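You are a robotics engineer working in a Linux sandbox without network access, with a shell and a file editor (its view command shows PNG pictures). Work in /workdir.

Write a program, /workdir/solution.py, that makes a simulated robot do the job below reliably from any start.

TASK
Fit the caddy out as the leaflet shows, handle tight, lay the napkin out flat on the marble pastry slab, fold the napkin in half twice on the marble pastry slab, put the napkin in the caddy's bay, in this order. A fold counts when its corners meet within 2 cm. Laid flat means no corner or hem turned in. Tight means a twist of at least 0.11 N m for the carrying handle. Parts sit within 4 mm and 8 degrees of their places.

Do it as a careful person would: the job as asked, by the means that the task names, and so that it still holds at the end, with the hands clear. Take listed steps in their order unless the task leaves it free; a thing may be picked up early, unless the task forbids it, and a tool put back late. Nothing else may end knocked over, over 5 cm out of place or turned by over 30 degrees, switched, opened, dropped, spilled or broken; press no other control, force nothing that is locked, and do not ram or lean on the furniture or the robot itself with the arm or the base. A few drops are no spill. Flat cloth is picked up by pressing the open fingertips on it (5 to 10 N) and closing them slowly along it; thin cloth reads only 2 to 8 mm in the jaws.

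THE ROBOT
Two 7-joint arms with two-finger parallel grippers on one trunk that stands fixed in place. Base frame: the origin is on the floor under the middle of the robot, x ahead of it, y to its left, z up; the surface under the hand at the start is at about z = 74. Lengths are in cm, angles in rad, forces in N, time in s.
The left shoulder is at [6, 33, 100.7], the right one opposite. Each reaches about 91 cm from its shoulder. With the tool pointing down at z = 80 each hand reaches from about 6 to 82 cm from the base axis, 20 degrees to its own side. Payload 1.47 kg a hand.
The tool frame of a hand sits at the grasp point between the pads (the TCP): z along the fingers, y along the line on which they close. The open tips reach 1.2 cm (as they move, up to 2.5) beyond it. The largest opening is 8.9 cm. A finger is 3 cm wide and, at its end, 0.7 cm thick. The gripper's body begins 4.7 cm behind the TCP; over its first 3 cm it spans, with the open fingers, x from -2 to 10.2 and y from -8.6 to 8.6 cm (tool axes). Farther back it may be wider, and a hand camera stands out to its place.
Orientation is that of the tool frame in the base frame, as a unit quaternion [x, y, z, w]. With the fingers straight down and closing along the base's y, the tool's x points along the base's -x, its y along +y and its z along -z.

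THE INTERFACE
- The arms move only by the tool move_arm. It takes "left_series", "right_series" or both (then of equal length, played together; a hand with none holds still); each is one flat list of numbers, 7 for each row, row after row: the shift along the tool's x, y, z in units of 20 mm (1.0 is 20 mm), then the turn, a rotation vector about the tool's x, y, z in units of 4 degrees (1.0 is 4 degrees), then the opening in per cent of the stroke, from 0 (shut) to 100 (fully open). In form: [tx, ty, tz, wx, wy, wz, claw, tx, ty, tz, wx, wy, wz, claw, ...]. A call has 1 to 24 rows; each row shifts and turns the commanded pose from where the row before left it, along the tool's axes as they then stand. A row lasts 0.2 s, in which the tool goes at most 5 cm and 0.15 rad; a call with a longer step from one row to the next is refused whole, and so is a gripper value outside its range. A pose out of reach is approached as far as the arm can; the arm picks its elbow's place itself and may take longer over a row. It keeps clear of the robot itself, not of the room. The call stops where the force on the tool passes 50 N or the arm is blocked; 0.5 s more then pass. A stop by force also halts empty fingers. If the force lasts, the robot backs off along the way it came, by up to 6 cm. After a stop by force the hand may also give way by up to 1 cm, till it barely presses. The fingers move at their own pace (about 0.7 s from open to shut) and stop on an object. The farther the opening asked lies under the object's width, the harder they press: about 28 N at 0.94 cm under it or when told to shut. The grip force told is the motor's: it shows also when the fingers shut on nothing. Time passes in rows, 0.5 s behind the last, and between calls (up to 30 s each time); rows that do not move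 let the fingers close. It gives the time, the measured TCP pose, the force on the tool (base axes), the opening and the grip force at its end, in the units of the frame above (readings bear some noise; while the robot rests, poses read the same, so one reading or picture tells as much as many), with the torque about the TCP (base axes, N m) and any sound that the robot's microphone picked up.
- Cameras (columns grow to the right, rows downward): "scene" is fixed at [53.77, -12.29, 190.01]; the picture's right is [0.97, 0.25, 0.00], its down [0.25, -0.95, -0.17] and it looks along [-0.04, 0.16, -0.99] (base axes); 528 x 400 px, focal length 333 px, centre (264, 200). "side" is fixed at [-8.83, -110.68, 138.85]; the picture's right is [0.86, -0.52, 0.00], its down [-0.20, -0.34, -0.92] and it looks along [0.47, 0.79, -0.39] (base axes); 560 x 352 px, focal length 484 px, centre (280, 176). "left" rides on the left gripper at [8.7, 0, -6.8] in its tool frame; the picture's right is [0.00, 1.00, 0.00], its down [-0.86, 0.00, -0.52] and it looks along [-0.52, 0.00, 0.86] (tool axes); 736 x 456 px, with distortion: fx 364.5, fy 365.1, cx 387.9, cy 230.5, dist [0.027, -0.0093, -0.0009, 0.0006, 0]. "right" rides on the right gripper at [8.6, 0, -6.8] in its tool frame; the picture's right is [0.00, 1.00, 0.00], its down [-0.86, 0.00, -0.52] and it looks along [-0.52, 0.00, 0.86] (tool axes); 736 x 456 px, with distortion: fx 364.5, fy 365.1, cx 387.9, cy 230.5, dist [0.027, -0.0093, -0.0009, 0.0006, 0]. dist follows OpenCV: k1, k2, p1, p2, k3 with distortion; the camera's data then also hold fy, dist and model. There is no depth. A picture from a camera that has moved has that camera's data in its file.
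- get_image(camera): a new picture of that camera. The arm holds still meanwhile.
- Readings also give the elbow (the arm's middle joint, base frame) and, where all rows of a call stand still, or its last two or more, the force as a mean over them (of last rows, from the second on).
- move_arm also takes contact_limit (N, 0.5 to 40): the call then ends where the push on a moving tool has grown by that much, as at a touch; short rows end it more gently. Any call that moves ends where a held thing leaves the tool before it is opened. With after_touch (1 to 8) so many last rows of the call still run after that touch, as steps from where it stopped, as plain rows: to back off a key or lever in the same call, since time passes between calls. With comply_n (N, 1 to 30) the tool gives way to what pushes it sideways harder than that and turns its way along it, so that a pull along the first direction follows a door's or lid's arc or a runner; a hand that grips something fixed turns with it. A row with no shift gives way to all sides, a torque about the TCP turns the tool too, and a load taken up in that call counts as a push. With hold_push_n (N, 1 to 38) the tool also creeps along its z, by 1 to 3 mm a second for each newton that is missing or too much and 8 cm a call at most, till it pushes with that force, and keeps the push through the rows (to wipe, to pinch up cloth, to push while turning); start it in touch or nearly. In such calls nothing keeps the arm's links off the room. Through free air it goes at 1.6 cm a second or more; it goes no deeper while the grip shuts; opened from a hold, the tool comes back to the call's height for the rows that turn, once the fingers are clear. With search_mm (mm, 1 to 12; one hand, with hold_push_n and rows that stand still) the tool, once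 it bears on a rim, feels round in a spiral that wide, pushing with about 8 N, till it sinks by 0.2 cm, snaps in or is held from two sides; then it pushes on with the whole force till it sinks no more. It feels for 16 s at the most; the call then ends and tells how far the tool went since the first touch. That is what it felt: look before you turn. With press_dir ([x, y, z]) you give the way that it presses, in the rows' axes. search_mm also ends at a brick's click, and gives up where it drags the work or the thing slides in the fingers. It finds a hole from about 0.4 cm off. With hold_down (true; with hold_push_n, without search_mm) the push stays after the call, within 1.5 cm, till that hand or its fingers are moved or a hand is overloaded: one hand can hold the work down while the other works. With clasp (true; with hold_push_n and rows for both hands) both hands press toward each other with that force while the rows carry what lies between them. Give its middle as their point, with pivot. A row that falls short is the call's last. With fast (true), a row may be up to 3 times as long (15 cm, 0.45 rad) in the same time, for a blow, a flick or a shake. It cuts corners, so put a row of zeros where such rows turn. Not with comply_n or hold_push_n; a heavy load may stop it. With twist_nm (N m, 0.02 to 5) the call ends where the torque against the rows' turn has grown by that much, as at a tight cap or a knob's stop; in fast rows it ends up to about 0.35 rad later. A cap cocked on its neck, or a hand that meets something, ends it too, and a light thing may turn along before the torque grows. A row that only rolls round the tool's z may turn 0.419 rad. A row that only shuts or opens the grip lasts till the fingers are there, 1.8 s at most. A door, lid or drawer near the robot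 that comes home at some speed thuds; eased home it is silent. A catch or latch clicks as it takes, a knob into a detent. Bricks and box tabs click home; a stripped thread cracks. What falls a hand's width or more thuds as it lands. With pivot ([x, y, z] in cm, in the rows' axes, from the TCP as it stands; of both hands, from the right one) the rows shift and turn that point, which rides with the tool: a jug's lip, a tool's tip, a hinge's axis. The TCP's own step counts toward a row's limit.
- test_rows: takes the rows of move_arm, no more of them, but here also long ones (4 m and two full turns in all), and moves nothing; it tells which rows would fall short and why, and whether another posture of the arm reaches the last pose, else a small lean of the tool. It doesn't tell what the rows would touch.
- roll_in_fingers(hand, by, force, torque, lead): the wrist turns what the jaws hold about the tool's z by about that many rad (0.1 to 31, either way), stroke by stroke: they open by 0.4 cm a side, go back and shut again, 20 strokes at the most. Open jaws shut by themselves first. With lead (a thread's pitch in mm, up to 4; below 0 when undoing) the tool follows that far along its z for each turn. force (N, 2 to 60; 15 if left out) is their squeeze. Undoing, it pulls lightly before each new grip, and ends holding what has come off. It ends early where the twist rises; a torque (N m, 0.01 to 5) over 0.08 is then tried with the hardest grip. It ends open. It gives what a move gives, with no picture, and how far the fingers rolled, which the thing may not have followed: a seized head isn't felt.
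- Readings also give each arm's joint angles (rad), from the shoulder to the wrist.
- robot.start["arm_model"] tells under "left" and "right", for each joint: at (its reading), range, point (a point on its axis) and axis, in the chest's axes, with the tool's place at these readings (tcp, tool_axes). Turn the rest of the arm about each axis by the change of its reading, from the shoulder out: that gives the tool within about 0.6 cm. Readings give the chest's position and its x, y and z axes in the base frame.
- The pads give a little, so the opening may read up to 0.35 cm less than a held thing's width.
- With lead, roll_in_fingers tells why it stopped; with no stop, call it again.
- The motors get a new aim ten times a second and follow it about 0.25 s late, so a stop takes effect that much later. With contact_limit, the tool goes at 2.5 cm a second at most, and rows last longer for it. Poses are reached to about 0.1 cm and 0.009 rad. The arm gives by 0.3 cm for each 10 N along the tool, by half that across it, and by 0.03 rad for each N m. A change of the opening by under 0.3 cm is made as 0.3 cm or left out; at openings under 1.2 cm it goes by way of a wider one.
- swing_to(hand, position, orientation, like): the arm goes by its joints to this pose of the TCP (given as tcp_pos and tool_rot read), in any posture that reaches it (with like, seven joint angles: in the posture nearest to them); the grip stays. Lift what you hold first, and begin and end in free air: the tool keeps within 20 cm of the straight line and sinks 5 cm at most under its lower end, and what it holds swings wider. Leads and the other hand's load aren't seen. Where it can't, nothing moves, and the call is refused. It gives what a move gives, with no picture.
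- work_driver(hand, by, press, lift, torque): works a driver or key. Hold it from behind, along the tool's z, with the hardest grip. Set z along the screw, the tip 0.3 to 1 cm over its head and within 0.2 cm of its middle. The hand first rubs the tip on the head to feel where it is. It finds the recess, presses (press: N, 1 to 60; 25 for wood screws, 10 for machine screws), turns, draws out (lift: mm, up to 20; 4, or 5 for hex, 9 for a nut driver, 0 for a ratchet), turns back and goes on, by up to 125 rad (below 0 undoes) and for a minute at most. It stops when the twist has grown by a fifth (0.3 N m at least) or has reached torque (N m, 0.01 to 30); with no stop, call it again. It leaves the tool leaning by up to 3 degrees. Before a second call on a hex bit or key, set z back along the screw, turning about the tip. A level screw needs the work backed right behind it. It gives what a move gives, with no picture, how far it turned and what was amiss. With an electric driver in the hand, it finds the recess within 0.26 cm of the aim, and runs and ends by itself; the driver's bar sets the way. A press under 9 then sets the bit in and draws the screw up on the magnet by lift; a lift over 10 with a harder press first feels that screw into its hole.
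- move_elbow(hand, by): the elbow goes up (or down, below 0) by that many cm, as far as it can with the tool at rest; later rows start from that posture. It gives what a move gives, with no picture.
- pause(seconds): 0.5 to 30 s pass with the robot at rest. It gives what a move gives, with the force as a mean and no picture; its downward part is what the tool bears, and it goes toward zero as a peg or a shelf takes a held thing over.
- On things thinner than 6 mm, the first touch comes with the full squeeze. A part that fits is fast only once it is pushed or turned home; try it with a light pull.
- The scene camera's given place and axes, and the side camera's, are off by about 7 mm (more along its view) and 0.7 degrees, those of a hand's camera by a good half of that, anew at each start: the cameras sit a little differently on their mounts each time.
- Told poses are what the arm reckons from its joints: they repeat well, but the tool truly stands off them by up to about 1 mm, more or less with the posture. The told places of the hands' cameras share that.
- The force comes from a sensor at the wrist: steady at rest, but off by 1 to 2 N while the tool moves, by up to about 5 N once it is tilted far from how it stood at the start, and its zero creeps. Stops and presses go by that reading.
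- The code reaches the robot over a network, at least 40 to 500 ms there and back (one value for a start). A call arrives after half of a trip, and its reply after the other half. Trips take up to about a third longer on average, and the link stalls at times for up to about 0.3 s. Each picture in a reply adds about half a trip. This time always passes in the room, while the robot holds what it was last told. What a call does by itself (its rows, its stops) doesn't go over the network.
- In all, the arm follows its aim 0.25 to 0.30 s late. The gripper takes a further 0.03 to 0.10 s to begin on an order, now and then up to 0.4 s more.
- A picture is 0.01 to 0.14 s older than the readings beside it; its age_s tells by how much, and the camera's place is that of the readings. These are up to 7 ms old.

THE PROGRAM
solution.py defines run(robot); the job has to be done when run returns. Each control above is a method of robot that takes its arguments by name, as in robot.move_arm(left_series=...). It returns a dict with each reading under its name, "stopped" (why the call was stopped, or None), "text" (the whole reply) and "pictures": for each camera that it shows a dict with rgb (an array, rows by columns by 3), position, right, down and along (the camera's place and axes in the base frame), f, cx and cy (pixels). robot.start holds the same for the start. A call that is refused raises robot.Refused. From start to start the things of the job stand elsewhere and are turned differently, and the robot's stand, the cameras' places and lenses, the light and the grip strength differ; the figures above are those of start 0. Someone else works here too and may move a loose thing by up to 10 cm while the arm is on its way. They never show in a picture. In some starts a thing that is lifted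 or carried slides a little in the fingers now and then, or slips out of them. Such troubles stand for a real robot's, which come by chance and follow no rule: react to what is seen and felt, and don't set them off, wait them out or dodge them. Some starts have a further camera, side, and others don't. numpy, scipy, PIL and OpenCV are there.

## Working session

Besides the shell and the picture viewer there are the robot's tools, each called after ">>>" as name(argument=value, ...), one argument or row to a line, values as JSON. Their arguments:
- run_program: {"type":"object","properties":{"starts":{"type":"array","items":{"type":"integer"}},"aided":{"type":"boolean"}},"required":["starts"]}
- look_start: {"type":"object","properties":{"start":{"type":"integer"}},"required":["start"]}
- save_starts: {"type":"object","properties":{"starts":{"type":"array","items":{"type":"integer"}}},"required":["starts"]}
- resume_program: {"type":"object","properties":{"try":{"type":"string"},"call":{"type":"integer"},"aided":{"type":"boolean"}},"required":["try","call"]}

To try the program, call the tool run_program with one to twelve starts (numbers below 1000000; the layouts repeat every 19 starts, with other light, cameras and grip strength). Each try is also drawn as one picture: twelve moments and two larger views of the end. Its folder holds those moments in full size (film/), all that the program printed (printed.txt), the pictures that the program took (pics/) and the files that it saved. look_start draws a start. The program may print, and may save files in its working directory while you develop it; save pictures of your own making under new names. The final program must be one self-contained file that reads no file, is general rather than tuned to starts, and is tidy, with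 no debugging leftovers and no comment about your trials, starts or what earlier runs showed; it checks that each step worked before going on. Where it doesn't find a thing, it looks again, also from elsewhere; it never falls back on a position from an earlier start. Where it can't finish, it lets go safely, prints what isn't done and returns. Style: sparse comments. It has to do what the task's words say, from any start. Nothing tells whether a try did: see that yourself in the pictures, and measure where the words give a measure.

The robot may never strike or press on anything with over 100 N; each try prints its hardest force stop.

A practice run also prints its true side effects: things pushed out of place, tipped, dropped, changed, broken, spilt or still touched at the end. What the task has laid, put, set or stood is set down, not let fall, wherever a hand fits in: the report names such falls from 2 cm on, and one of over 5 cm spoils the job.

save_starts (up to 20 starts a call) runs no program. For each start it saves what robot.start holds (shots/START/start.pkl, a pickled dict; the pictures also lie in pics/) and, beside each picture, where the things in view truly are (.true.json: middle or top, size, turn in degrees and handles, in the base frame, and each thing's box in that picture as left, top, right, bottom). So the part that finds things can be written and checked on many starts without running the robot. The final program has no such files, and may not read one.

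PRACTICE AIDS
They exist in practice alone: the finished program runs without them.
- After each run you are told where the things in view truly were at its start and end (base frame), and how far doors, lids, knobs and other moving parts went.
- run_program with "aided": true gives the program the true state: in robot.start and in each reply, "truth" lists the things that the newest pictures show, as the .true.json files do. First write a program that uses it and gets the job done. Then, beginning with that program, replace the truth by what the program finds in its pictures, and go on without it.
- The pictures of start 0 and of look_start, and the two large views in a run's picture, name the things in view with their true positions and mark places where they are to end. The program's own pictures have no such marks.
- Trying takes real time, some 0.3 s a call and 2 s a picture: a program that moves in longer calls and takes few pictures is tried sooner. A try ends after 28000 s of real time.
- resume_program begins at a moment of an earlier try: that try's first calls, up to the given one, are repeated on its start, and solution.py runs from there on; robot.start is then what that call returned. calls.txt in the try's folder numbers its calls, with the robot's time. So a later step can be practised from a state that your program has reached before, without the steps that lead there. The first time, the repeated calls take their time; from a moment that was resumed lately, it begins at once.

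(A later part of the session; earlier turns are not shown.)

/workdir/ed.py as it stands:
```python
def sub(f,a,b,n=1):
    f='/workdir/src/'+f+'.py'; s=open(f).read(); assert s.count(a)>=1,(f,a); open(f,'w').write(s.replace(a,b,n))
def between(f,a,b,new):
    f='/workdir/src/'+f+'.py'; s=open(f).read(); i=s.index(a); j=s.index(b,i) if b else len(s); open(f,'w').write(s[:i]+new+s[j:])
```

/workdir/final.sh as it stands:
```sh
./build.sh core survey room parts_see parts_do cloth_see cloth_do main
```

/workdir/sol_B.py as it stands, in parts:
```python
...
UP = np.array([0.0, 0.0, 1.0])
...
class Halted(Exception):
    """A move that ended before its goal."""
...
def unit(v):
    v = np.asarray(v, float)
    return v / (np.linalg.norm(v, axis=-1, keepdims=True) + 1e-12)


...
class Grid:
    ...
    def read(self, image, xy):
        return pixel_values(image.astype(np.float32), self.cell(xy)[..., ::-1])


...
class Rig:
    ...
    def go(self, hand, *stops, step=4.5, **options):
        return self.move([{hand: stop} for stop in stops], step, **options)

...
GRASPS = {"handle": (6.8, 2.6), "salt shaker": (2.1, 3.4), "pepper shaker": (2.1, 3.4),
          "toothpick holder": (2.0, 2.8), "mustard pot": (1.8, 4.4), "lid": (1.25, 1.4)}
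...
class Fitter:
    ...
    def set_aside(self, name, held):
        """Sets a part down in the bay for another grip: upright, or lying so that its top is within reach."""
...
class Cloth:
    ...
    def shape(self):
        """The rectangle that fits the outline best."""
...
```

View /workdir/m.png

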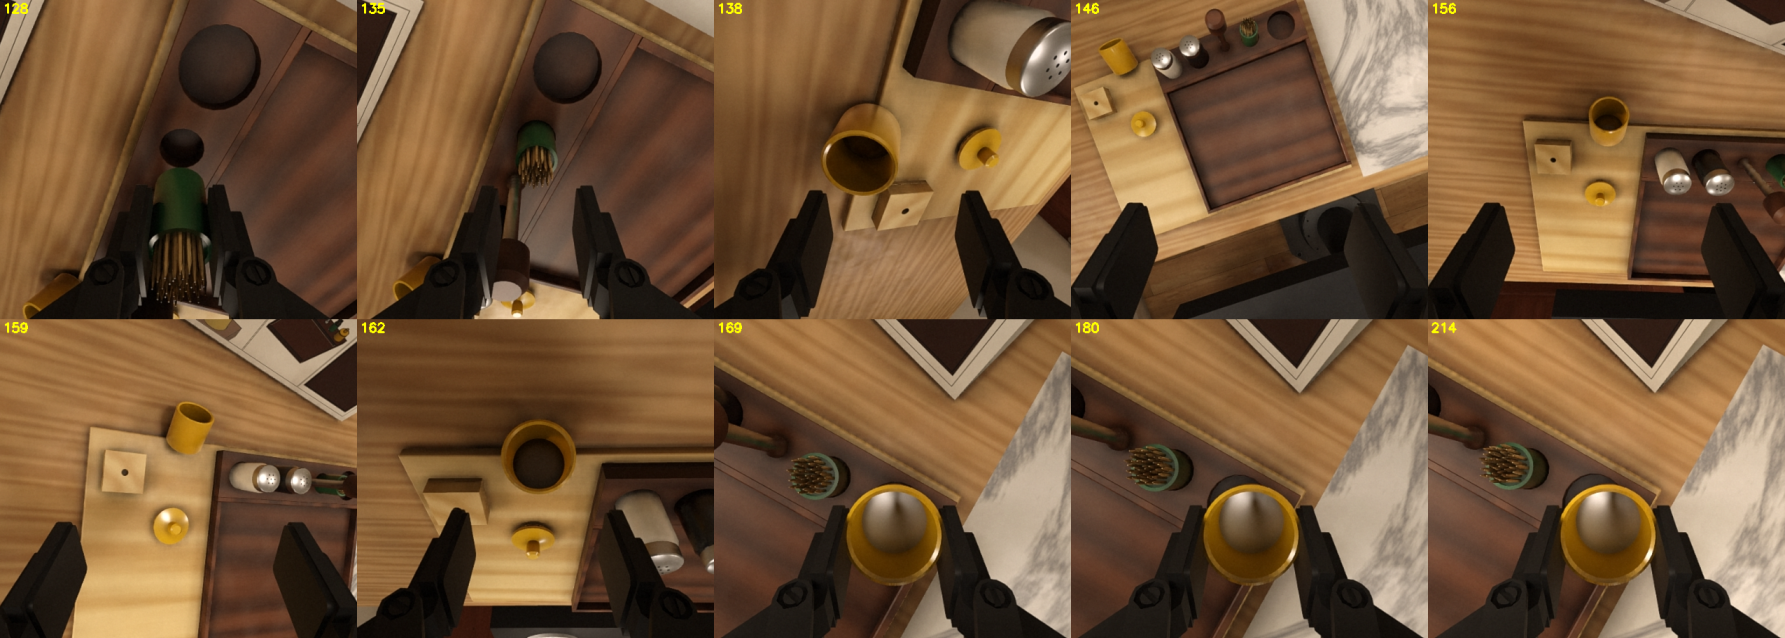

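```bash
cd /workdir; python - <<'E'
from ed import sub
P='parts_do'
sub(P,'''        back = UP * (shape.height - GRASPS[name][0] + 3.0 if before.tilt < 1 else 6.0)
''','''        back = before.axis * (shape.height - GRASPS[name][0] + 3.0) if before.tilt < 1 else 6.0 * UP
''')
sub(P,'''        rig.go(hand, (position + back - 1.5 * UP, axes))
''','''        rig.go(hand, (position + change @ (back - 1.5 * unit(back)), axes))
''')
sub(P,'''        if margin < 0.1 or abs(axis[2]) < 0.55 or source.tilt > 1 and name != "handle":
''','''        if margin < 0.1 or abs(axis[2]) < (0.97 if source.tilt > 0.1 and name != "handle" else 0.55):
''')
sub(P,'''        raise Halted(f"the {name} does not go in")
''','''        if name != "handle":
            self.set_aside(name, held)
        raise Halted(f"the {name} does not go in")
''')
E
./final.sh; python lint.py | tail -3; cp solution.py sol_B.py; timeout 100 python t8.py | cut -c1-150 | head -4; python mkparts.py 450 && python -c "import ast;ast.parse(open('solution.py').read())"
```

```text
attrs never read {'z'}
attrs never set {'append'}
long lines 6 146
12 salt shaker 0 m-0.25 [58.8  45.75 75.37] z [ 0.91  0.23 -0.34] y [ 0.24 -0.97  0.  ] 6.6 the salt shaker needs another grip [40.89 23.53 75.78] [-0
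12 salt shaker 1 m-0.25 [58.8  45.75 75.37] z [ 0.91  0.23 -0.34] y [ 0.24 -0.97  0.  ] 6.6 the salt shaker needs another grip [40.89 23.53 75.78] [-0
12 salt shaker 2 m-0.25 [58.8  45.75 75.37] z [ 0.91  0.23 -0.34] y [ 0.24 -0.97  0.  ] 6.6 the salt shaker needs another grip [40.89 23.53 75.78] [-0
17 handle 0 m0.63 [40.17 24.28 78.21] z [-0.78 -0.28 -0.56] y [-0.34  0.94 -0.  ] 2.6 
```

>>> run_program(
  starts=[94,1025,1026,1027,1028,1029,1030,1031,1032,1033,1044,1036],
)

```text
start 94: the program ran to its end; ended at 392 s after 196 calls; force stops 0; side effects: none; picture: runs/069_start94/film.png
truly, at the start (base frame, cm): table caddy middle [48.5, 18.0, 75.9], turned -90.0 degrees; salt shaker middle [41.3, 44.9, 78.3], turned 54.0 degrees; pepper shaker middle [34.3, 43.6, 78.3], turned -177.0 degrees; toothpick holder middle [45.9, 34.3, 78.1], turned -95.0 degrees; mustard pot middle [64.5, 35.9, 76.8], turned 47.0 degrees; mustard pot lid middle [53.0, 36.5, 76.3], turned -90.0 degrees; carrying handle middle [59.0, 42.7, 81.1], turned -90.0 degrees; napkin middle [64.2, -25.9, 75.9], its own corners [[65.9, -33.6, 74.1], [56.8, -27.7, 74.1], [69.8, -15.8, 74.1], [78.8, -27.0, 74.1]], 29% lying open; marble pastry slab top [54.5, -19.5, 74.0], turned 90.0 degrees; caddy's bay top [45.6, 18.0, 75.6], turned -90.0 degrees; handle block middle [59.0, 42.7, 75.8], turned -90.0 degrees
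truly, at the end (base frame, cm): table caddy middle [48.5, 18.2, 75.9], turned -91.0 degrees; salt shaker middle [60.0, 28.1, 78.9], turned 34.0 degrees; pepper shaker middle [59.9, 23.2, 78.9], turned -30.0 degrees; toothpick holder middle [59.8, 14.1, 78.7], turned 106.0 degrees; mustard pot middle [59.7, 8.6, 77.7], turned 21.0 degrees; mustard pot lid middle [59.7, 8.6, 80.5], turned -118.0 degrees; carrying handle middle [59.8, 18.4, 81.3], turned -105.0 degrees; napkin middle [64.2, -25.9, 75.9], its own corners [[65.9, -33.6, 74.1], [56.8, -27.7, 74.1], [69.8, -15.8, 74.1], [78.8, -27.0, 74.1]], 29% lying open; marble pastry slab top [54.5, -19.5, 74.0], turned 90.0 degrees; caddy's bay top [45.6, 18.2, 75.6], turned -91.0 degrees; small maple board middle [48.5, 25.5, 74.5], turned -90.0 degrees; handle block middle [58.9, 42.7, 75.8], turned -90.0 degrees
176 s: the handle is in its place
201 s: the salt shaker is in its place
213 s: stopped in row 5 (left hand): the held thing left the tool; the commanded pose is now the measured one
260 s: the pepper shaker needs another grip
314 s: the pepper shaker is in its place
341 s: the toothpick holder is in its place
365 s: the mustard pot is in its place
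388 s: the lid is in its place
392 s: parts done (parts-only trial)

start 1025: the program ran to its end; ended at 305 s after 154 calls; force stops 0; side effects: none; picture: runs/069_start1025/film.png
truly, at the start (base frame, cm): table caddy middle [48.5, 18.0, 75.9], turned -90.0 degrees; salt shaker middle [41.3, 44.9, 78.3], turned 54.0 degrees; pepper shaker middle [34.3, 43.6, 78.3], turned -177.0 degrees; toothpick holder middle [45.9, 34.3, 78.1], turned -95.0 degrees; mustard pot middle [64.5, 35.9, 76.8], turned 47.0 degrees; mustard pot lid middle [53.0, 36.5, 76.3], turned -90.0 degrees; carrying handle middle [59.0, 42.7, 81.1], turned -90.0 degrees; napkin middle [64.2, -25.9, 75.9], its own corners [[65.9, -33.6, 74.1], [56.8, -27.7, 74.1], [69.8, -15.8, 74.1], [78.8, -27.0, 74.1]], 29% lying open; marble pastry slab top [54.5, -19.5, 74.0], turned 90.0 degrees; caddy's bay top [45.6, 18.0, 75.6], turned -90.0 degrees; small maple board middle [48.5, 25.5, 74.5], turned -90.0 degrees; handle block middle [59.0, 42.7, 75.8], turned -90.0 degrees
truly, at the end (base frame, cm): table caddy middle [48.5, 18.0, 75.9], turned -90.0 degrees; salt shaker middle [59.9, 28.0, 78.9], turned 32.0 degrees; pepper shaker middle [59.9, 23.2, 78.9], turned 12.0 degrees; toothpick holder middle [59.9, 14.0, 78.7], turned 122.0 degrees; mustard pot middle [59.8, 8.7, 77.7], turned 21.0 degrees; mustard pot lid middle [59.8, 8.7, 80.5], turned -120.0 degrees; carrying handle middle [59.8, 18.4, 81.3], turned -110.0 degrees; napkin middle [64.2, -25.9, 75.9], its own corners [[65.9, -33.6, 74.1], [56.8, -27.7, 74.1], [69.8, -15.8, 74.1], [78.8, -27.0, 74.1]], 29% lying open; marble pastry slab top [54.5, -19.5, 74.0], turned 90.0 degrees; caddy's bay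 top [45.6, 18.0, 75.6], turned -90.0 degrees; small maple board middle [48.5, 25.5, 74.5], turned -90.0 degrees; handle block middle [58.9, 42.7, 75.8], turned -90.0 degrees
168 s: the handle is in its place
190 s: the salt shaker is in its place
231 s: the pepper shaker is in its place
256 s: the toothpick holder is in its place
279 s: the mustard pot is in its place
301 s: the lid is in its place
305 s: parts done (parts-only trial)

start 1026: the program ran to its end; ended at 417 s after 223 calls; force stops 0; side effects: none; picture: runs/069_start1026/film.png
truly, at the start (base frame, cm): table caddy middle [49.7, 17.4, 75.9], turned -173.0 degrees; salt shaker middle [47.1, 45.4, 78.3], turned 26.0 degrees; pepper shaker middle [29.7, 27.0, 78.3], turned -6.0 degrees; toothpick holder middle [54.3, 36.6, 78.1], turned -55.0 degrees; mustard pot middle [40.3, 42.1, 77.1], turned 21.0 degrees; mustard pot lid middle [48.0, 36.5, 76.3], turned -90.0 degrees; carrying handle middle [54.0, 42.7, 81.1], turned -90.0 degrees; napkin middle [59.7, -26.4, 75.8], its own corners [[60.0, -35.2, 74.1], [51.9, -27.5, 74.2], [65.6, -15.0, 74.1], [74.9, -27.7, 74.1]], 31% lying open; marble pastry slab top [49.5, -19.5, 74.0], turned 90.0 degrees; caddy's bay top [49.3, 20.3, 75.6], turned -173.0 degrees; small maple board middle [43.5, 25.5, 74.5], turned -90.0 degrees; handle block middle [54.0, 42.7, 75.8], turned -90.0 degrees; caddy leaflet middle [80.1, 14.1, 87.3], turned -89.0 degrees
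truly, at the end (base frame, cm): table caddy middle [49.8, 17.6, 75.9], turned -173.0 degrees; salt shaker middle [61.1, 7.6, 78.9], turned -19.0 degrees; pepper shaker middle [56.3, 6.9, 78.9], turned -7.0 degrees; toothpick holder middle [47.2, 5.9, 78.7], turned 64.0 degrees; mustard pot middle [41.8, 5.4, 77.7], turned -26.0 degrees; mustard pot lid middle [41.8, 5.4, 80.5], turned -135.0 degrees; carrying handle middle [51.5, 6.4, 81.3], turned -129.0 degrees; napkin middle [59.7, -26.4, 75.8], its own corners [[60.0, -35.2, 74.1], [51.9, -27.5, 74.2], [65.6, -15.0, 74.1], [74.9, -27.7, 74.1]], 31% lying open; marble pastry slab top [49.5, -19.5, 74.0], turned 90.0 degrees; caddy's bay top [49.5, 20.5, 75.6], turned -173.0 degrees; small maple board middle [43.5, 25.5, 74.5], turned -90.0 degrees; handle block middle [53.9, 42.7, 75.8], turned -90.0 degrees; caddy leaflet middle [80.1, 14.1, 87.3], turned -89.0 degrees
163 s: the handle is in its place
247 s: the salt shaker is in its place
271 s: the pepper shaker is in its place
341 s: the toothpick holder is in its place
346 s: the mustard pot is not where it was
392 s: the mustard pot is in its place
413 s: the lid is in its place
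417 s: parts done (parts-only trial)

start 1027: the program ran to its end; ended at 291 s after 136 calls; force stops 0; side effects: none; picture: runs/069_start1027/film.png
truly, at the start (base frame, cm): table caddy middle [45.3, 9.7, 75.9], turned 100.0 degrees; salt shaker middle [32.1, 31.8, 78.3], turned -94.0 degrees; pepper shaker middle [45.2, 40.8, 78.3], turned -84.0 degrees; toothpick holder middle [46.7, 32.3, 78.1], turned -175.0 degrees; mustard pot middle [39.0, 41.3, 77.1], turned 57.0 degrees; mustard pot lid middle [52.0, 31.1, 76.3], turned -105.0 degrees; carrying handle middle [54.0, 37.1, 81.1], turned -94.0 degrees; napkin middle [63.1, -35.7, 76.1], its own corners [[63.4, -43.3, 74.1], [55.5, -37.3, 74.1], [71.4, -27.0, 74.1], [77.2, -37.8, 74.1]], 26% lying open; marble pastry slab top [49.5, -24.5, 74.0], turned 90.0 degrees; caddy's bay top [48.1, 10.2, 75.6], turned 100.0 degrees; small maple board middle [42.4, 20.6, 74.5], turned -94.0 degrees; handle block middle [54.0, 37.1, 75.8], turned -94.0 degrees; caddy leaflet middle [78.8, 20.1, 87.3], turned -83.0 degrees
truly, at the end (base frame, cm): table caddy middle [45.2, 9.8, 75.9], turned 99.0 degrees; salt shaker middle [35.6, -1.8, 78.9], turned -154.0 degrees; pepper shaker middle [34.8, 2.9, 78.9], turned 170.0 degrees; toothpick holder middle [33.4, 11.9, 78.7], turned -69.0 degrees; mustard pot middle [32.5, 17.3, 77.7], turned 12.0 degrees; mustard pot lid middle [32.6, 17.3, 80.5], turned -135.0 degrees; carrying handle middle [34.1, 7.7, 81.3], turned -133.0 degrees; napkin middle [63.1, -35.7, 76.1], its own corners [[63.4, -43.3, 74.1], [55.5, -37.3, 74.1], [71.4, -27.0, 74.1], [77.2, -37.8, 74.1]], 26% lying open; marble pastry slab top [49.5, -24.5, 74.0],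 turned 90.0 degrees; caddy's bay top [48.0, 10.3, 75.6], turned 99.0 degrees; small maple board middle [42.4, 20.6, 74.5], turned -94.0 degrees; handle block middle [53.9, 37.1, 75.8], turned -94.0 degrees; caddy leaflet middle [78.8, 20.1, 87.3], turned -83.0 degrees
168 s: the handle is in its place
191 s: the salt shaker is in its place
217 s: the pepper shaker is in its place
242 s: the toothpick holder is in its place
266 s: the mustard pot is in its place
286 s: the lid is in its place
290 s: parts done (parts-only trial)

start 1028: the program ran to its end; ended at 283 s after 140 calls; force stops 0; side effects: none; picture: runs/069_start1028/film.png
truly, at the start (base frame, cm): table caddy middle [38.6, 17.5, 75.9], turned -87.0 degrees; salt shaker middle [24.8, 35.7, 78.3], turned 18.0 degrees; pepper shaker middle [26.4, 41.9, 78.3], turned -87.0 degrees; toothpick holder middle [34.2, 35.3, 78.1], turned -87.0 degrees; mustard pot middle [36.2, 44.1, 77.1], turned 36.0 degrees; mustard pot lid middle [49.3, 35.9, 76.3], turned -53.0 degrees; carrying handle middle [47.9, 42.6, 81.1], turned -87.0 degrees; napkin middle [60.8, -27.5, 75.7], its own corners [[59.4, -35.6, 74.1], [52.7, -26.3, 74.2], [69.6, -19.2, 74.1], [72.1, -32.3, 74.1]], 26% lying open; marble pastry slab top [44.5, -19.5, 74.0], turned 90.0 degrees; caddy's bay top [35.7, 17.3, 75.6], turned -87.0 degrees; small maple board middle [38.2, 25.0, 74.5], turned -87.0 degrees; handle block middle [47.9, 42.6, 75.8], turned -87.0 degrees; caddy leaflet middle [73.3, 16.3, 87.3], turned -105.0 degrees
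truly, at the end (base frame, cm): table caddy middle [38.6, 17.5, 75.9], turned -87.0 degrees; salt shaker middle [49.4, 28.0, 78.9], turned 4.0 degrees; pepper shaker middle [49.7, 23.3, 78.9], turned -87.0 degrees; toothpick holder middle [50.1, 14.1, 78.7], turned 130.0 degrees; mustard pot middle [50.5, 8.7, 77.7], turned -16.0 degrees; mustard pot lid middle [50.4, 8.7, 80.5], turned -83.0 degrees; carrying handle middle [49.9, 18.5, 81.3], turned -111.0 degrees; napkin middle [60.8, -27.5, 75.7], its own corners [[59.4, -35.6, 74.1], [52.7, -26.3, 74.2], [69.6, -19.2, 74.1], [72.1, -32.3, 74.1]], 26% lying open; marble pastry slab top [44.5, -19.5, 74.0], turned 90.0 degrees; caddy's bay top [35.7, 17.4, 75.6], turned -87.0 degrees; small maple board middle [38.2, 25.0, 74.5], turned -87.0 degrees
160 s: the handle is in its place
182 s: the salt shaker is in its place
203 s: the pepper shaker is in its place
226 s: the toothpick holder is in its place
250 s: the mustard pot is in its place
272 s: the lid is in its place
283 s: parts done (parts-only trial)

start 1029: the program ran to its end; ended at 319 s after 137 calls; force stops 0; side effects: none; picture: runs/069_start1029/film.png
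truly, at the start (base frame, cm): table caddy middle [44.6, 7.5, 75.9], turned -173.0 degrees; salt shaker middle [35.9, 26.7, 78.3], turned -89.0 degrees; pepper shaker middle [37.4, 34.9, 78.3], turned -154.0 degrees; toothpick holder middle [43.4, 26.8, 78.1], turned -89.0 degrees; mustard pot middle [46.6, 35.6, 77.1], turned -142.0 degrees; mustard pot lid middle [51.4, 27.4, 76.3], turned -89.0 degrees; carrying handle middle [57.3, 33.7, 81.1], turned -89.0 degrees; napkin middle [66.4, -34.7, 75.9], its own corners [[65.9, -43.1, 74.1], [58.6, -34.5, 74.2], [72.8, -24.7, 74.1], [80.9, -35.9, 74.1]], 26% lying open; marble pastry slab top [54.5, -29.5, 74.0], turned 90.0 degrees; caddy's bay top [44.2, 10.4, 75.6], turned -173.0 degrees; small maple board middle [47.1, 16.4, 74.5], turned -89.0 degrees; handle block middle [57.3, 33.7, 75.8], turned -89.0 degrees
truly, at the end (base frame, cm): table caddy middle [44.6, 7.5, 75.9], turned -173.0 degrees; salt shaker middle [55.7, -2.5, 78.9], turned -102.0 degrees; pepper shaker middle [51.1, -3.1, 78.9], turned -95.0 degrees; toothpick holder middle [42.0, -4.1, 78.7], turned 53.0 degrees; mustard pot middle [36.5, -4.9, 77.7], turned 165.0 degrees; mustard pot lid middle [36.5, -4.8, 80.5], turned -134.0 degrees; carrying handle middle [46.3, -3.7, 81.3], turned -131.0 degrees; napkin middle [66.4, -34.7, 75.9], its own corners [[65.9, -43.1, 74.1], [58.6, -34.5, 74.2], [72.8, -24.7, 74.1], [80.9, -35.9, 74.1]], 26% lying open; marble pastry slab top [54.5, -29.5, 74.0], turned 90.0 degrees; caddy's bay top [44.2, 10.4, 75.6], turned -173.0 degrees; small maple board middle [47.1, 16.4, 74.5], turned -89.0 degrees; handle block middle [57.3, 33.7, 75.8], turned -89.0 degrees
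175 s: the handle is in its place
202 s: the salt shaker is in its place
230 s: the pepper shaker is in its place
262 s: the toothpick holder is in its place
288 s: the mustard pot is in its place
312 s: the lid is in its place
319 s: parts done (parts-only trial)

start 1030: the program ran to its end; ended at 337 s after 170 calls; force stops 0; side effects: none; picture: runs/069_start1030/film.png
truly, at the start (base frame, cm): table caddy middle [51.3, 6.5, 75.9], turned 1.0 degrees; salt shaker middle [36.4, 23.4, 78.3], turned 92.0 degrees; pepper shaker middle [34.2, 33.6, 78.3], turned 35.0 degrees; toothpick holder middle [48.7, 25.4, 78.1], turned 178.0 degrees; mustard pot middle [46.4, 34.9, 77.1], turned -83.0 degrees; mustard pot lid middle [59.8, 28.1, 76.3], turned 64.0 degrees; carrying handle middle [58.9, 36.2, 81.1], turned -83.0 degrees; napkin middle [68.9, -39.2, 75.9], its own corners [[66.8, -46.8, 74.1], [61.5, -36.4, 74.1], [77.5, -31.9, 74.1], [82.6, -45.1, 74.1]], 27% lying open; marble pastry slab top [54.5, -29.5, 74.0], turned 90.0 degrees; caddy's bay top [51.4, 3.6, 75.6], turned 1.0 degrees; small maple board middle [50.6, 17.8, 74.5], turned -83.0 degrees; handle block middle [58.9, 36.2, 75.8], turned -83.0 degrees; caddy leaflet middle [80.9, 13.2, 87.3], turned -88.0 degrees
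truly, at the end (base frame, cm): table caddy middle [51.3, 6.5, 75.9], turned 2.0 degrees; salt shaker middle [40.9, 17.5, 78.9], turned 77.0 degrees; pepper shaker middle [45.7, 17.6, 78.9], turned -93.0 degrees; toothpick holder middle [54.8, 17.9, 78.7], turned 140.0 degrees; mustard pot middle [60.3, 18.1, 77.7], turned -97.0 degrees; mustard pot lid middle [60.3, 18.1, 80.5], turned 57.0 degrees; carrying handle middle [50.5, 17.8, 81.3], turned -99.0 degrees; napkin middle [68.9, -39.2, 75.9], its own corners [[66.8, -46.8, 74.1], [61.5, -36.4, 74.1], [77.5, -31.9, 74.1], [82.6, -45.1, 74.1]], 27% lying open; marble pastry slab top [54.5, -29.5, 74.0], turned 90.0 degrees; caddy's bay top [51.3, 3.6, 75.6], turned 2.0 degrees; small maple board middle [50.7, 17.8, 74.5], turned -83.0 degrees; caddy leaflet middle [80.9, 13.2, 87.3], turned -88.0 degrees; handle block middle [58.8, 36.2, 75.8], turned -83.0 degrees
181 s: the handle is in its place
201 s: the salt shaker is in its place
225 s: the pepper shaker is in its place
251 s: the toothpick holder is in its place
274 s: the mustard pot is in its place
332 s: the lid is in its place
337 s: parts done (parts-only trial)

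start 1031: the program ran to its end; ended at 337 s after 135 calls; force stops 0; side effects: none; picture: runs/069_start1031/film.png
truly, at the start (base frame, cm): table caddy middle [55.6, 19.9, 75.9], turned -91.0 degrees; salt shaker middle [42.5, 36.0, 78.3], turned -90.0 degrees; pepper shaker middle [45.7, 41.5, 78.3], turned 80.0 degrees; toothpick holder middle [50.0, 36.0, 78.1], turned -90.0 degrees; mustard pot middle [57.2, 44.9, 77.1], turned -38.0 degrees; mustard pot lid middle [58.0, 36.5, 76.3], turned -90.0 degrees; carrying handle middle [64.0, 42.7, 81.1], turned -90.0 degrees; napkin middle [74.3, -15.8, 75.9], its own corners [[73.8, -24.8, 74.1], [66.3, -15.8, 74.1], [81.8, -6.1, 74.1], [89.2, -18.3, 74.1]], 30% lying open; marble pastry slab top [59.5, -19.5, 74.0], turned 90.0 degrees; caddy's bay top [52.7, 19.9, 75.6], turned -91.0 degrees; small maple board middle [53.5, 25.5, 74.5], turned -90.0 degrees; handle block middle [64.0, 42.7, 75.8], turned -90.0 degrees
truly, at the end (base frame, cm): table caddy middle [55.6, 20.0, 75.9], turned -90.0 degrees; salt shaker middle [67.0, 29.9, 78.9], turned -68.0 degrees; pepper shaker middle [66.9, 25.2, 78.9], turned 170.0 degrees; toothpick holder middle [66.9, 16.0, 78.7], turned 113.0 degrees; mustard pot middle [66.8, 10.5, 77.7], turned -67.0 degrees; mustard pot lid middle [66.8, 10.5, 80.5], turned -112.0 degrees; carrying handle middle [66.9, 20.4, 81.3], turned -107.0 degrees; napkin middle [74.3, -15.8, 75.9], its own corners [[73.8, -24.8, 74.1], [66.3, -15.8, 74.1], [81.8, -6.1, 74.1], [89.2, -18.3, 74.1]], 30% lying open; marble pastry slab top [59.5, -19.5, 74.0], turned 90.0 degrees; caddy's bay top [52.7, 20.1, 75.6], turned -90.0 degrees; small maple board middle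 [53.5, 25.5, 74.5], turned -90.0 degrees; handle block middle [64.0, 42.7, 75.8], turned -90.0 degrees
186 s: the handle is in its place
213 s: the salt shaker is in its place
242 s: the pepper shaker is in its place
273 s: the toothpick holder is in its place
303 s: the mustard pot is in its place
330 s: the lid is in its place
336 s: parts done (parts-only trial)

start 1032: the program ran to its end; ended at 375 s after 179 calls; force stops 0; side effects: none; picture: runs/069_start1032/film.png
truly, at the start (base frame, cm): table caddy middle [39.5, 20.6, 75.9], turned -86.0 degrees; salt shaker middle [25.7, 38.1, 78.3], turned 51.0 degrees; pepper shaker middle [26.6, 52.4, 75.7], turned -176.0 degrees; toothpick holder middle [34.7, 38.3, 78.1], turned -86.0 degrees; mustard pot middle [38.2, 46.3, 77.1], turned -132.0 degrees; mustard pot lid middle [49.1, 38.1, 76.3], turned 11.0 degrees; carrying handle middle [48.2, 46.0, 81.1], turned -86.0 degrees; napkin middle [59.1, -28.2, 75.9], its own corners [[54.6, -34.2, 74.1], [52.8, -23.2, 74.2], [69.7, -22.3, 74.1], [70.2, -37.3, 74.1]], 26% lying open; marble pastry slab top [44.5, -19.5, 74.0], turned 90.0 degrees; caddy's bay top [36.6, 20.4, 75.6], turned -86.0 degrees; small maple board middle [39.0, 28.0, 74.5], turned -86.0 degrees; caddy leaflet middle [70.1, 19.2, 87.3], turned -93.0 degrees; handle block middle [48.2, 46.0, 75.8], turned -86.0 degrees
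truly, at the end (base frame, cm): table caddy middle [39.5, 20.7, 75.9], turned -86.0 degrees; salt shaker middle [49.9, 31.6, 78.9], turned 58.0 degrees; pepper shaker middle [50.4, 26.8, 78.9], turned -137.0 degrees; toothpick holder middle [51.1, 17.6, 78.7], turned 124.0 degrees; mustard pot middle [51.5, 12.2, 77.7], turned -177.0 degrees; mustard pot lid middle [51.6, 12.2, 80.5], turned -19.0 degrees; carrying handle middle [50.7, 22.0, 81.3], turned -112.0 degrees; napkin middle [59.1, -28.2, 75.9], its own corners [[54.6, -34.2, 74.1], [52.8, -23.2, 74.2], [69.7, -22.3, 74.1], [70.2, -37.3, 74.1]], 26% lying open; marble pastry slab top [44.5, -19.5, 74.0], turned 90.0 degrees; caddy's bay top [36.6, 20.5, 75.6], turned -86.0 degrees; small maple board middle [39.0, 28.0, 74.5], turned -86.0 degrees; caddy leaflet middle [70.1, 19.2, 87.3], turned -93.0 degrees; handle block middle [48.1, 46.0, 75.8], turned -86.0 degrees
199 s: the handle is in its place
222 s: the salt shaker is in its place
244 s: the pepper shaker needs another grip
295 s: the pepper shaker is in its place
321 s: the toothpick holder is in its place
346 s: the mustard pot is in its place
370 s: the lid is in its place
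375 s: parts done (parts-only trial)

start 1033: the program ran to its end; ended at 314 s after 143 calls; force stops 0; side effects: none; picture: runs/069_start1033/film.png
truly, at the start (base frame, cm): table caddy middle [47.2, 14.4, 75.9], turned -84.0 degrees; salt shaker middle [34.3, 31.0, 78.3], turned -84.0 degrees; pepper shaker middle [30.7, 39.8, 78.3], turned -6.0 degrees; toothpick holder middle [41.7, 31.9, 78.1], turned -84.0 degrees; mustard pot middle [39.7, 43.3, 76.8], turned -59.0 degrees; mustard pot lid middle [47.3, 32.2, 76.3], turned 81.0 degrees; carrying handle middle [54.9, 40.1, 81.1], turned -84.0 degrees; napkin middle [62.0, -26.4, 75.8], its own corners [[63.5, -34.1, 74.1], [54.9, -27.7, 74.2], [68.2, -15.8, 74.1], [76.1, -28.1, 74.1]], 28% lying open; marble pastry slab top [49.5, -24.5, 74.0], turned 90.0 degrees; caddy's bay top [44.4, 14.1, 75.6], turned -84.0 degrees; small maple board middle [46.4, 21.8, 74.5], turned -84.0 degrees; handle block middle [54.9, 40.1, 75.8], turned -84.0 degrees; caddy leaflet middle [78.4, 22.2, 87.3], turned -91.0 degrees
truly, at the end (base frame, cm): table caddy middle [47.1, 14.5, 75.9], turned -83.0 degrees; salt shaker middle [57.1, 25.8, 78.9], turned -91.0 degrees; pepper shaker middle [57.7, 21.1, 78.9], turned 174.0 degrees; toothpick holder middle [58.8, 11.9, 78.7], turned -158.0 degrees; mustard pot middle [59.4, 6.5, 77.7], turned -106.0 degrees; mustard pot lid middle [59.4, 6.5, 80.5], turned 59.0 degrees; carrying handle middle [58.2, 16.2, 81.3], turned -101.0 degrees; napkin middle [62.0, -26.4, 75.8], its own corners [[63.5, -34.1, 74.1], [54.9, -27.7, 74.2], [68.2, -15.8, 74.1], [76.1, -28.1, 74.1]], 28% lying open; marble pastry slab top [49.5, -24.5, 74.0],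 turned 90.0 degrees; caddy's bay top [44.2, 14.1, 75.6], turned -83.0 degrees; small maple board middle [46.4, 21.8, 74.5], turned -84.0 degrees; handle block middle [54.8, 40.1, 75.8], turned -84.0 degrees; caddy leaflet middle [78.4, 22.2, 87.3], turned -91.0 degrees
179 s: the handle is in its place
204 s: the salt shaker is in its place
232 s: the pepper shaker is in its place
257 s: the toothpick holder is in its place
284 s: the mustard pot is in its place
308 s: the lid is in its place
313 s: parts done (parts-only trial)

start 1044: the program ran to its end; ended at 296 s after 145 calls; force stops 0; side effects: none; picture: runs/069_start1044/film.png
truly, at the start (base frame, cm): table caddy middle [48.5, 18.0, 75.9], turned -90.0 degrees; salt shaker middle [41.3, 44.9, 78.3], turned 54.0 degrees; pepper shaker middle [34.3, 43.6, 78.3], turned -177.0 degrees; toothpick holder middle [45.9, 34.3, 78.1], turned -95.0 degrees; mustard pot middle [64.5, 35.9, 76.8], turned 47.0 degrees; mustard pot lid middle [53.0, 36.5, 76.3], turned -90.0 degrees; carrying handle middle [59.0, 42.7, 81.1], turned -90.0 degrees; napkin middle [64.2, -25.9, 75.9], its own corners [[65.8, -33.7, 74.1], [56.8, -27.8, 74.1], [69.7, -15.8, 74.1], [78.8, -27.0, 74.1]], 29% lying open; marble pastry slab top [54.5, -19.5, 74.0], turned 90.0 degrees; caddy's bay top [45.6, 18.0, 75.6], turned -90.0 degrees; handle block middle [59.0, 42.7, 75.8], turned -90.0 degrees
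truly, at the end (base frame, cm): table caddy middle [48.6, 18.0, 75.9], turned -90.0 degrees; salt shaker middle [59.8, 28.0, 78.9], turned 32.0 degrees; pepper shaker middle [59.9, 23.2, 78.9], turned 11.0 degrees; toothpick holder middle [59.8, 14.0, 78.7], turned 107.0 degrees; mustard pot middle [59.9, 8.6, 77.7], turned 21.0 degrees; mustard pot lid middle [59.9, 8.5, 80.5], turned -120.0 degrees; carrying handle middle [59.9, 18.4, 81.3], turned -105.0 degrees; napkin middle [64.2, -25.9, 75.9], its own corners [[65.8, -33.7, 74.1], [56.8, -27.8, 74.1], [69.7, -15.8, 74.1], [78.8, -27.0, 74.1]], 29% lying open; marble pastry slab top [54.5, -19.5, 74.0], turned 90.0 degrees; caddy's bay top [45.7, 18.0, 75.6], turned -90.0 degrees; small maple board middle [48.5, 25.5, 74.5], turned -90.0 degrees; handle block middle [58.9, 42.7, 75.8], turned -90.0 degrees
170 s: the handle is in its place
194 s: the salt shaker is in its place
221 s: the pepper shaker is in its place
246 s: the toothpick holder is in its place
269 s: the mustard pot is in its place
292 s: the lid is in its place
296 s: parts done (parts-only trial)

start 1036: the program ran to its end; ended at 72 s after 47 calls; force stops 0; side effects: none; picture: runs/069_start1036/film.png
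truly, at the start (base frame, cm): table caddy middle [44.9, 5.1, 75.9], turned 20.0 degrees; salt shaker middle [31.3, 25.6, 78.3], turned -162.0 degrees; pepper shaker middle [57.3, 27.7, 78.3], turned -134.0 degrees; toothpick holder middle [41.1, 28.5, 78.1], turned -86.0 degrees; mustard pot middle [32.0, 35.7, 77.1], turned 109.0 degrees; mustard pot lid middle [49.0, 29.6, 76.3], turned -86.0 degrees; carrying handle middle [54.6, 36.3, 81.1], turned -86.0 degrees; napkin middle [57.7, -35.4, 76.2], its own corners [[54.6, -42.1, 74.1], [51.0, -31.8, 74.1], [68.0, -31.4, 74.1], [69.6, -43.5, 74.1]], 27% lying open; marble pastry slab top [49.5, -29.5, 74.0], turned 90.0 degrees; caddy's bay top [45.9, 2.3, 75.6], turned 20.0 degrees; small maple board middle [45.4, 18.3, 74.5], turned -86.0 degrees; handle block middle [54.6, 36.3, 75.8], turned -86.0 degrees
truly, at the end (base frame, cm): table caddy middle [44.9, 5.1, 75.9], turned 20.0 degrees; salt shaker middle [31.3, 25.6, 78.3], turned -162.0 degrees; pepper shaker middle [57.3, 27.7, 78.3], turned -134.0 degrees; toothpick holder middle [41.1, 28.5, 78.1], turned -86.0 degrees; mustard pot middle [32.0, 35.7, 77.1], turned 109.0 degrees; mustard pot lid middle [49.0, 29.6, 76.3], turned -86.0 degrees; carrying handle middle [54.6, 36.3, 81.1], turned -86.0 degrees; napkin middle [57.7, -35.4, 76.2], its own corners [[54.6, -42.1, 74.1], [51.0, -31.8, 74.1], [68.0, -31.4, 74.1], [69.6, -43.5, 74.1]], 27% lying open; marble pastry slab top [49.5, -29.5, 74.0], turned 90.0 degrees; caddy's bay top [45.9, 2.3, 75.6], turned 20.0 degrees; small maple board middle [45.4, 18.3, 74.5], turned -86.0 degrees; handle block middle [54.6, 36.3, 75.8], turned -86.0 degrees
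71 s: stopped, as the caddy was not found; not done: fit the caddy out; lay out, fold and stow the napkin; look the caddy over
```

```bash
cd /workdir; ./final.sh; python lint.py; grep -c dbg solution.py; cmp solution.py sol_B.py; ls runs/069_start1036/pics; cat runs/069_start1036/printed.txt | head -40; cat rp.py; grep -n "def find_caddy" -A60 src/parts_see.py; grep -n "def find_caddy" -A45 src/parts_do.py
```

```text
unused local __init__ half
unused local __init__ tip
unused local __init__ side
unused local __init__ chest
unused local __init__ model
unused local play first
unused local go hand
unused local lines pitch
unused local lambda eye
unused local lambda eye
unused local finger_shape tip
unused local survey shift
unused local survey spots
unused local caddy_edges eye
unused local fit_caddy views
unused local fit_caddy table
unused local fit_caddy leeway
unused local __init__ inner
unused local __init__ outer
unused local __init__ z
unused local __init__ r
unused local __init__ rim
unused local hulls grow
unused local hulls ring
unused local settle views
unused local settle spread
unused local settle sunk
unused local masked but
unused local masked far
unused local find_caddy first
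unused local study out
unused local carry held
unused local misplaced place
unused local shape axis
unused local tips outline_at
unused local tips grain
unused local outline_at offset
unused local by_stroke place
unused local by_stroke out
unused local by_stroke bite
unused local by_stroke beyond
unused local by_stroke span
unused local widened by
unused local widened first
unused local widened second
unused local hung_up height
unused local hung_up over
unused local hung_up shift
unused local hung_up spin
unused local along goal
unused local drawn_out slope
unused local arc shift
unused local arc spin
unused local trailing source
unused local trailing floor
unused local trailing start
unused local trailing end
unused local leaving way
unused local leaving ahead
unused local leaving up
unused local leaving grip
unused local press part
unused local stroke path
unused local feel path
unused local tauten taut
unused local tauten gained
unused local bring_round top
unused local bring_round hull
unused local weighed spread
unused local weighed lacking
unused local spread stuck
unused local paths path
unused local holds edge
unused local lambda edge
unused local unfold hem
unused local lambda hold
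attrs never read {'z'}
attrs never set {'append'}
long lines 6 146
0
000_left.json
000_left.png
000_right.json
000_right.png
000_scene.json
000_scene.png
000_side.json
000_side.png
004_left.json
004_left.png
006_right.json
006_right.png
007_scene.json
007_scene.png
010_left.json
010_left.png
013_right.json
013_right.png
018_left.json
018_left.png
021_left.json
021_left.png
026_right.json
026_right.png
030_right.json
030_right.png
039_left.json
039_left.png
043_left.json
043_left.png
046_left.json
046_left.png
050_left.json
050_left.png
054_left.json
054_left.png
057_left.json
057_left.png
71 s: stopped, as the caddy was not found; not done: fit the caddy out; lay out, fold and stow the napkin; look the caddy over
import sys,json,glob,os,cv2,numpy as np,pickle
exec(compile(open(os.environ.get('SOL','solution.py')).read(),'solution.py','exec'))
st=pickle.load(open('shots/0/start.pkl','rb')); p=st['pictures']['left']
R0=Rotation.from_quat(st['left_tool_rot']).as_matrix(); C0=Rotation.from_matrix(np.array([p['right'],p['down'],p['along']]).T).as_matrix()
RC=R0.T@C0; PC=R0.T@(np.array(p['position'])-st['left_tcp_pos'])
def view(d,n,width=8.88,mount=None,white=None):
    j=json.load(open(f'{d}/pics/{n}_left.json')); j['rgb']=cv2.imread(f'{d}/pics/{n}_left.png')[...,::-1].copy()
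    C=Rotation.from_matrix(np.array([j['right'],j['down'],j['along']]).T).as_matrix(); R=C@RC.T
    return View(j,'left',(np.array(j['position'])-R@PC,R),width,mount,white)
def names(d): return sorted([os.path.basename(f).split('_')[0] for f in glob.glob(d+'/pics/*_left.json')],key=int)
def setup(d,slabc):
    N=names(d); m=fit_mount([view(d,N[3]),view(d,N[4])])
    w=None
    for n in (N[3],N[1]):
        if w is None: w=marble_white(view(d,n,mount=m),Rect(slabc,0,SLAB),74.0)
    return N,m,w
T={1013:((39.5,20.5,-86),(48.2,45.9),(44.5,-19.5)),1014:((47.2,14.4,-84),(54.9,40.1),(49.5,-24.5)),1015:((48.4,14.5,-90),(58.8,39.3),(54.5,-24.5)),1016:((35.1,9.3,0),(47.3,38.5),(44.5,-24.5)),
1017:((44.9,5.1,20),(54.6,36.3),(49.5,-29.5)),1018:((48.3,10.1,-94),(60.4,34),(54.5,-29.5)),1019:((40.6,22.9,-80),(46.8,49),(44.5,-14.5)),1020:((38.2,18.2,-92),(49.3,42.7),(44.5,-19.5)),
1021:((38.6,19.2,13),(49,47.7),(44.5,-14.5)),1022:((53.6,9.5,94),(63.8,38.7),(59.5,-24.5)),1023:((40.4,9.4,-81),(46.9,35.5),(44.5,-29.5)),1024:((39.2,23.1,-87),(48.3,48.4),(44.5,-14.5))}
np.set_printoptions(precision=2,suppress=True,linewidth=200)
29:def find_caddy(views, table, holes, known=None):
30-    """The caddy's outline; its holes tell which way round it stands."""
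31-    grid = Grid((52, 10), (42, 62), 0.5, table + CADDY_TOP - 0.4)
32-    votes = sum(view.sample((2 * view.paints["walnut"] - 1) * view.clear, grid.points) for view in views)
33-    rect, score = fit_rectangle(grid, votes / np.maximum(sum(view.sample(view.clear, grid.points) for view in views), 1),
34-                                CADDY, 1.5)
35-    angles = rect.angle + np.pi / 2 * np.arange(4)
36-    if known:
37-        angles = angles[abs(wrap(angles - known.angle)) < 0.9]
38-    caddy, share = fit_caddy(views, [Rect(rect.centre, angle, CADDY) for angle in angles] + [known] * bool(known), table, holes)
39-    return caddy if share > (0.5 if score > 0.4 else 0.78) else None
40-
41-
42-def paint_map(views, paint, points, blur):
43-    """How much these points show a paint, and whether two pictures have them in sight."""
44-    seen = sum(view.sample(view.clear, points) for view in views)
45-    marks = sum(view.sample(cv2.blur(view.paints[paint] * view.clear, (blur, blur)), points) for view in views)
46-    return marks / np.maximum(seen, 2), seen > 1.5
47-
48-
49-def peaks(marks, apart, count):
50-    tops = np.where(marks == ndimage.maximum_filter(marks, int(apart)), marks, -1)
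51-    return np.unravel_index(np.argsort(-tops.ravel())[:count], marks.shape)
52-
53-
54-def sideways(axis, toward):
55-    """Two directions square to an axis, the first as near to `toward` as can be."""
56-    second = unit(np.cross(axis, toward + (1e-4, 2e-4, 0)))
57-    return np.cross(second, axis), second
58-
59-
60-class Place:
61-    """Where a part is: the middle of its foot and the direction of its axis."""
62-
63-    def __init__(self, foot, axis=UP, edges=0.0, colours=0.0):
64-        self.foot, self.axis = np.array(foot, float), unit(axis)
65-        self.edges, self.score = edges, 0.75 * edges + 0.25 * colours - max(0.25 - colours, 0)
66-        self.shown = edges > 0.4 and edges + colours / 2 > 0.55
67-        self.tilt = math.acos(min(self.axis[2], 1.0))
68-
69-    def along(self, height):
70-        return self.foot + height * self.axis
71-
72-    def spins(self):
73-        """Frames with their z on the part's axis, all round it."""
74-        return turn(swing(UP, self.axis)) @ turn(np.outer(bearing(self.axis) + np.radians(np.arange(0, 360, 10)), UP))
75-
76-
77-class Shape:
78-    """A turned part: its profile as (height, radius, paint up to the next point), and the rims that show.
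79-
80-    key is the (height, paint) that marks it standing, bar the (from, to, paint) that marks it lying.
81-    """
82-
83-    def __init__(self, profile, rims, key, bar, crisp=99.0):
84-        self.profile = np.array([point[:2] for point in profile], float)
85-        self.height, self.radius = self.profile.max(0)
86-        self.rims, self.key, self.bar, self.crisp = rims, key, bar, crisp
87-        self.spots = {}
88-        for (z0, r0, paint), (z1, r1, _) in zip(profile, profile[1:]):
89-            if paint:
86:    def find_caddy(self, views=()):
87-        first = self.caddy.centre if self.caddy else self.slab.centre + (0, 40)
88-        for spot in [None] * bool(views) + [first + shift for shift in ((0, 0), (10, -12), (-5, 15))]:
89-            if spot is not None:
90-                views = [self.room.view(self.hand, spot, 46, offset) for offset in ((-6, 0), (6, -12))]
91-            caddy = find_caddy(views, self.rig.table, self.free_holes(), self.caddy)
92-            if caddy:
93-                return self.note_caddy(caddy)
94-        raise Failed("the caddy was not found")
95-
96-    def follow_caddy(self, view, holes):
97-        """Fits the caddy anew to a close picture; tells whether it is there."""
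98-        views, old = [self.masked(view)], self.caddy
99-        for steps, least in (((0,), 0.62), ((0, -0.7, 0.7, -1.4, 1.4), 0.5)):
100-            guesses = [Rect(old.centre + shift, old.angle, CADDY) for shift in lattice(steps, steps)]
101-            caddy, share = fit_caddy(views, guesses, self.rig.table, holes, 0.35)
102-            if share > least + 0.15 * (norm(caddy.centre - old.centre) > 0.5):
103-                self.note_caddy(caddy)
104-                return True
105-        return False
106-
107-    def search(self, name, views, spot, half, floors, upright=False):
108-        grid = Grid(spot, half, 0.25 if half < 20 else 0.5, self.rig.table)
109-        free = self.room.distance(grid.points, [box for box in self.room.boxes if "leaflet" not in box]) > 0.5
110-        return SHAPES[name].search([self.masked(view) for view in views], grid, free & (grid.xy[..., 0] > 18),
111-                                   self.rig.table + np.array(floors), upright)
112-
113-    def sweep(self, spot):
114-        """Looks at a wide area from three sides; notes the parts that clearly stand there, and hints of the others."""
115-        views = [self.room.view(self.hand, spot + (ahead, 0), 46, offset)
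116-                 for ahead, offset in ((4, (-8, -22)), (7, (5, 0)), (0, (-2, 20)))]
117-        for upright in (True, False):
118-            for name in [name for name in SHAPES if name not in self.places]:
119-                place = self.search(name, views, spot, 36, (0, 1, 1.7), upright)
120-                if upright and place.edges > 0.6 and place.score > 0.61:
121-                    self.note_found(name, place)
122-                elif not upright and place.score > 0.4:
123-                    self.hints[name] = place.along(SHAPES[name].height / 2)
124-
125-    def study(self, name):
126-        """Looks closely at where a part was last seen, for the part in any position."""
127-        spot, seat = self.hints.pop(name), self.seat(name)
128-        out = self.rig.outward(self.hand, spot)
129-        views = [self.room.view(self.hand, spot, 30, 12 * ray(out + side)) for side in (-1.9, 0, 1.9)]
130-        place = SHAPES[name].settle([self.masked(view, seat.along(SHAPES[name].height / 2)) for view in views], seat,
131-                                    (0.25, 0.25, 0.02), 0.25 * LEVEL, DEPTHS[name] + 0.02)
```

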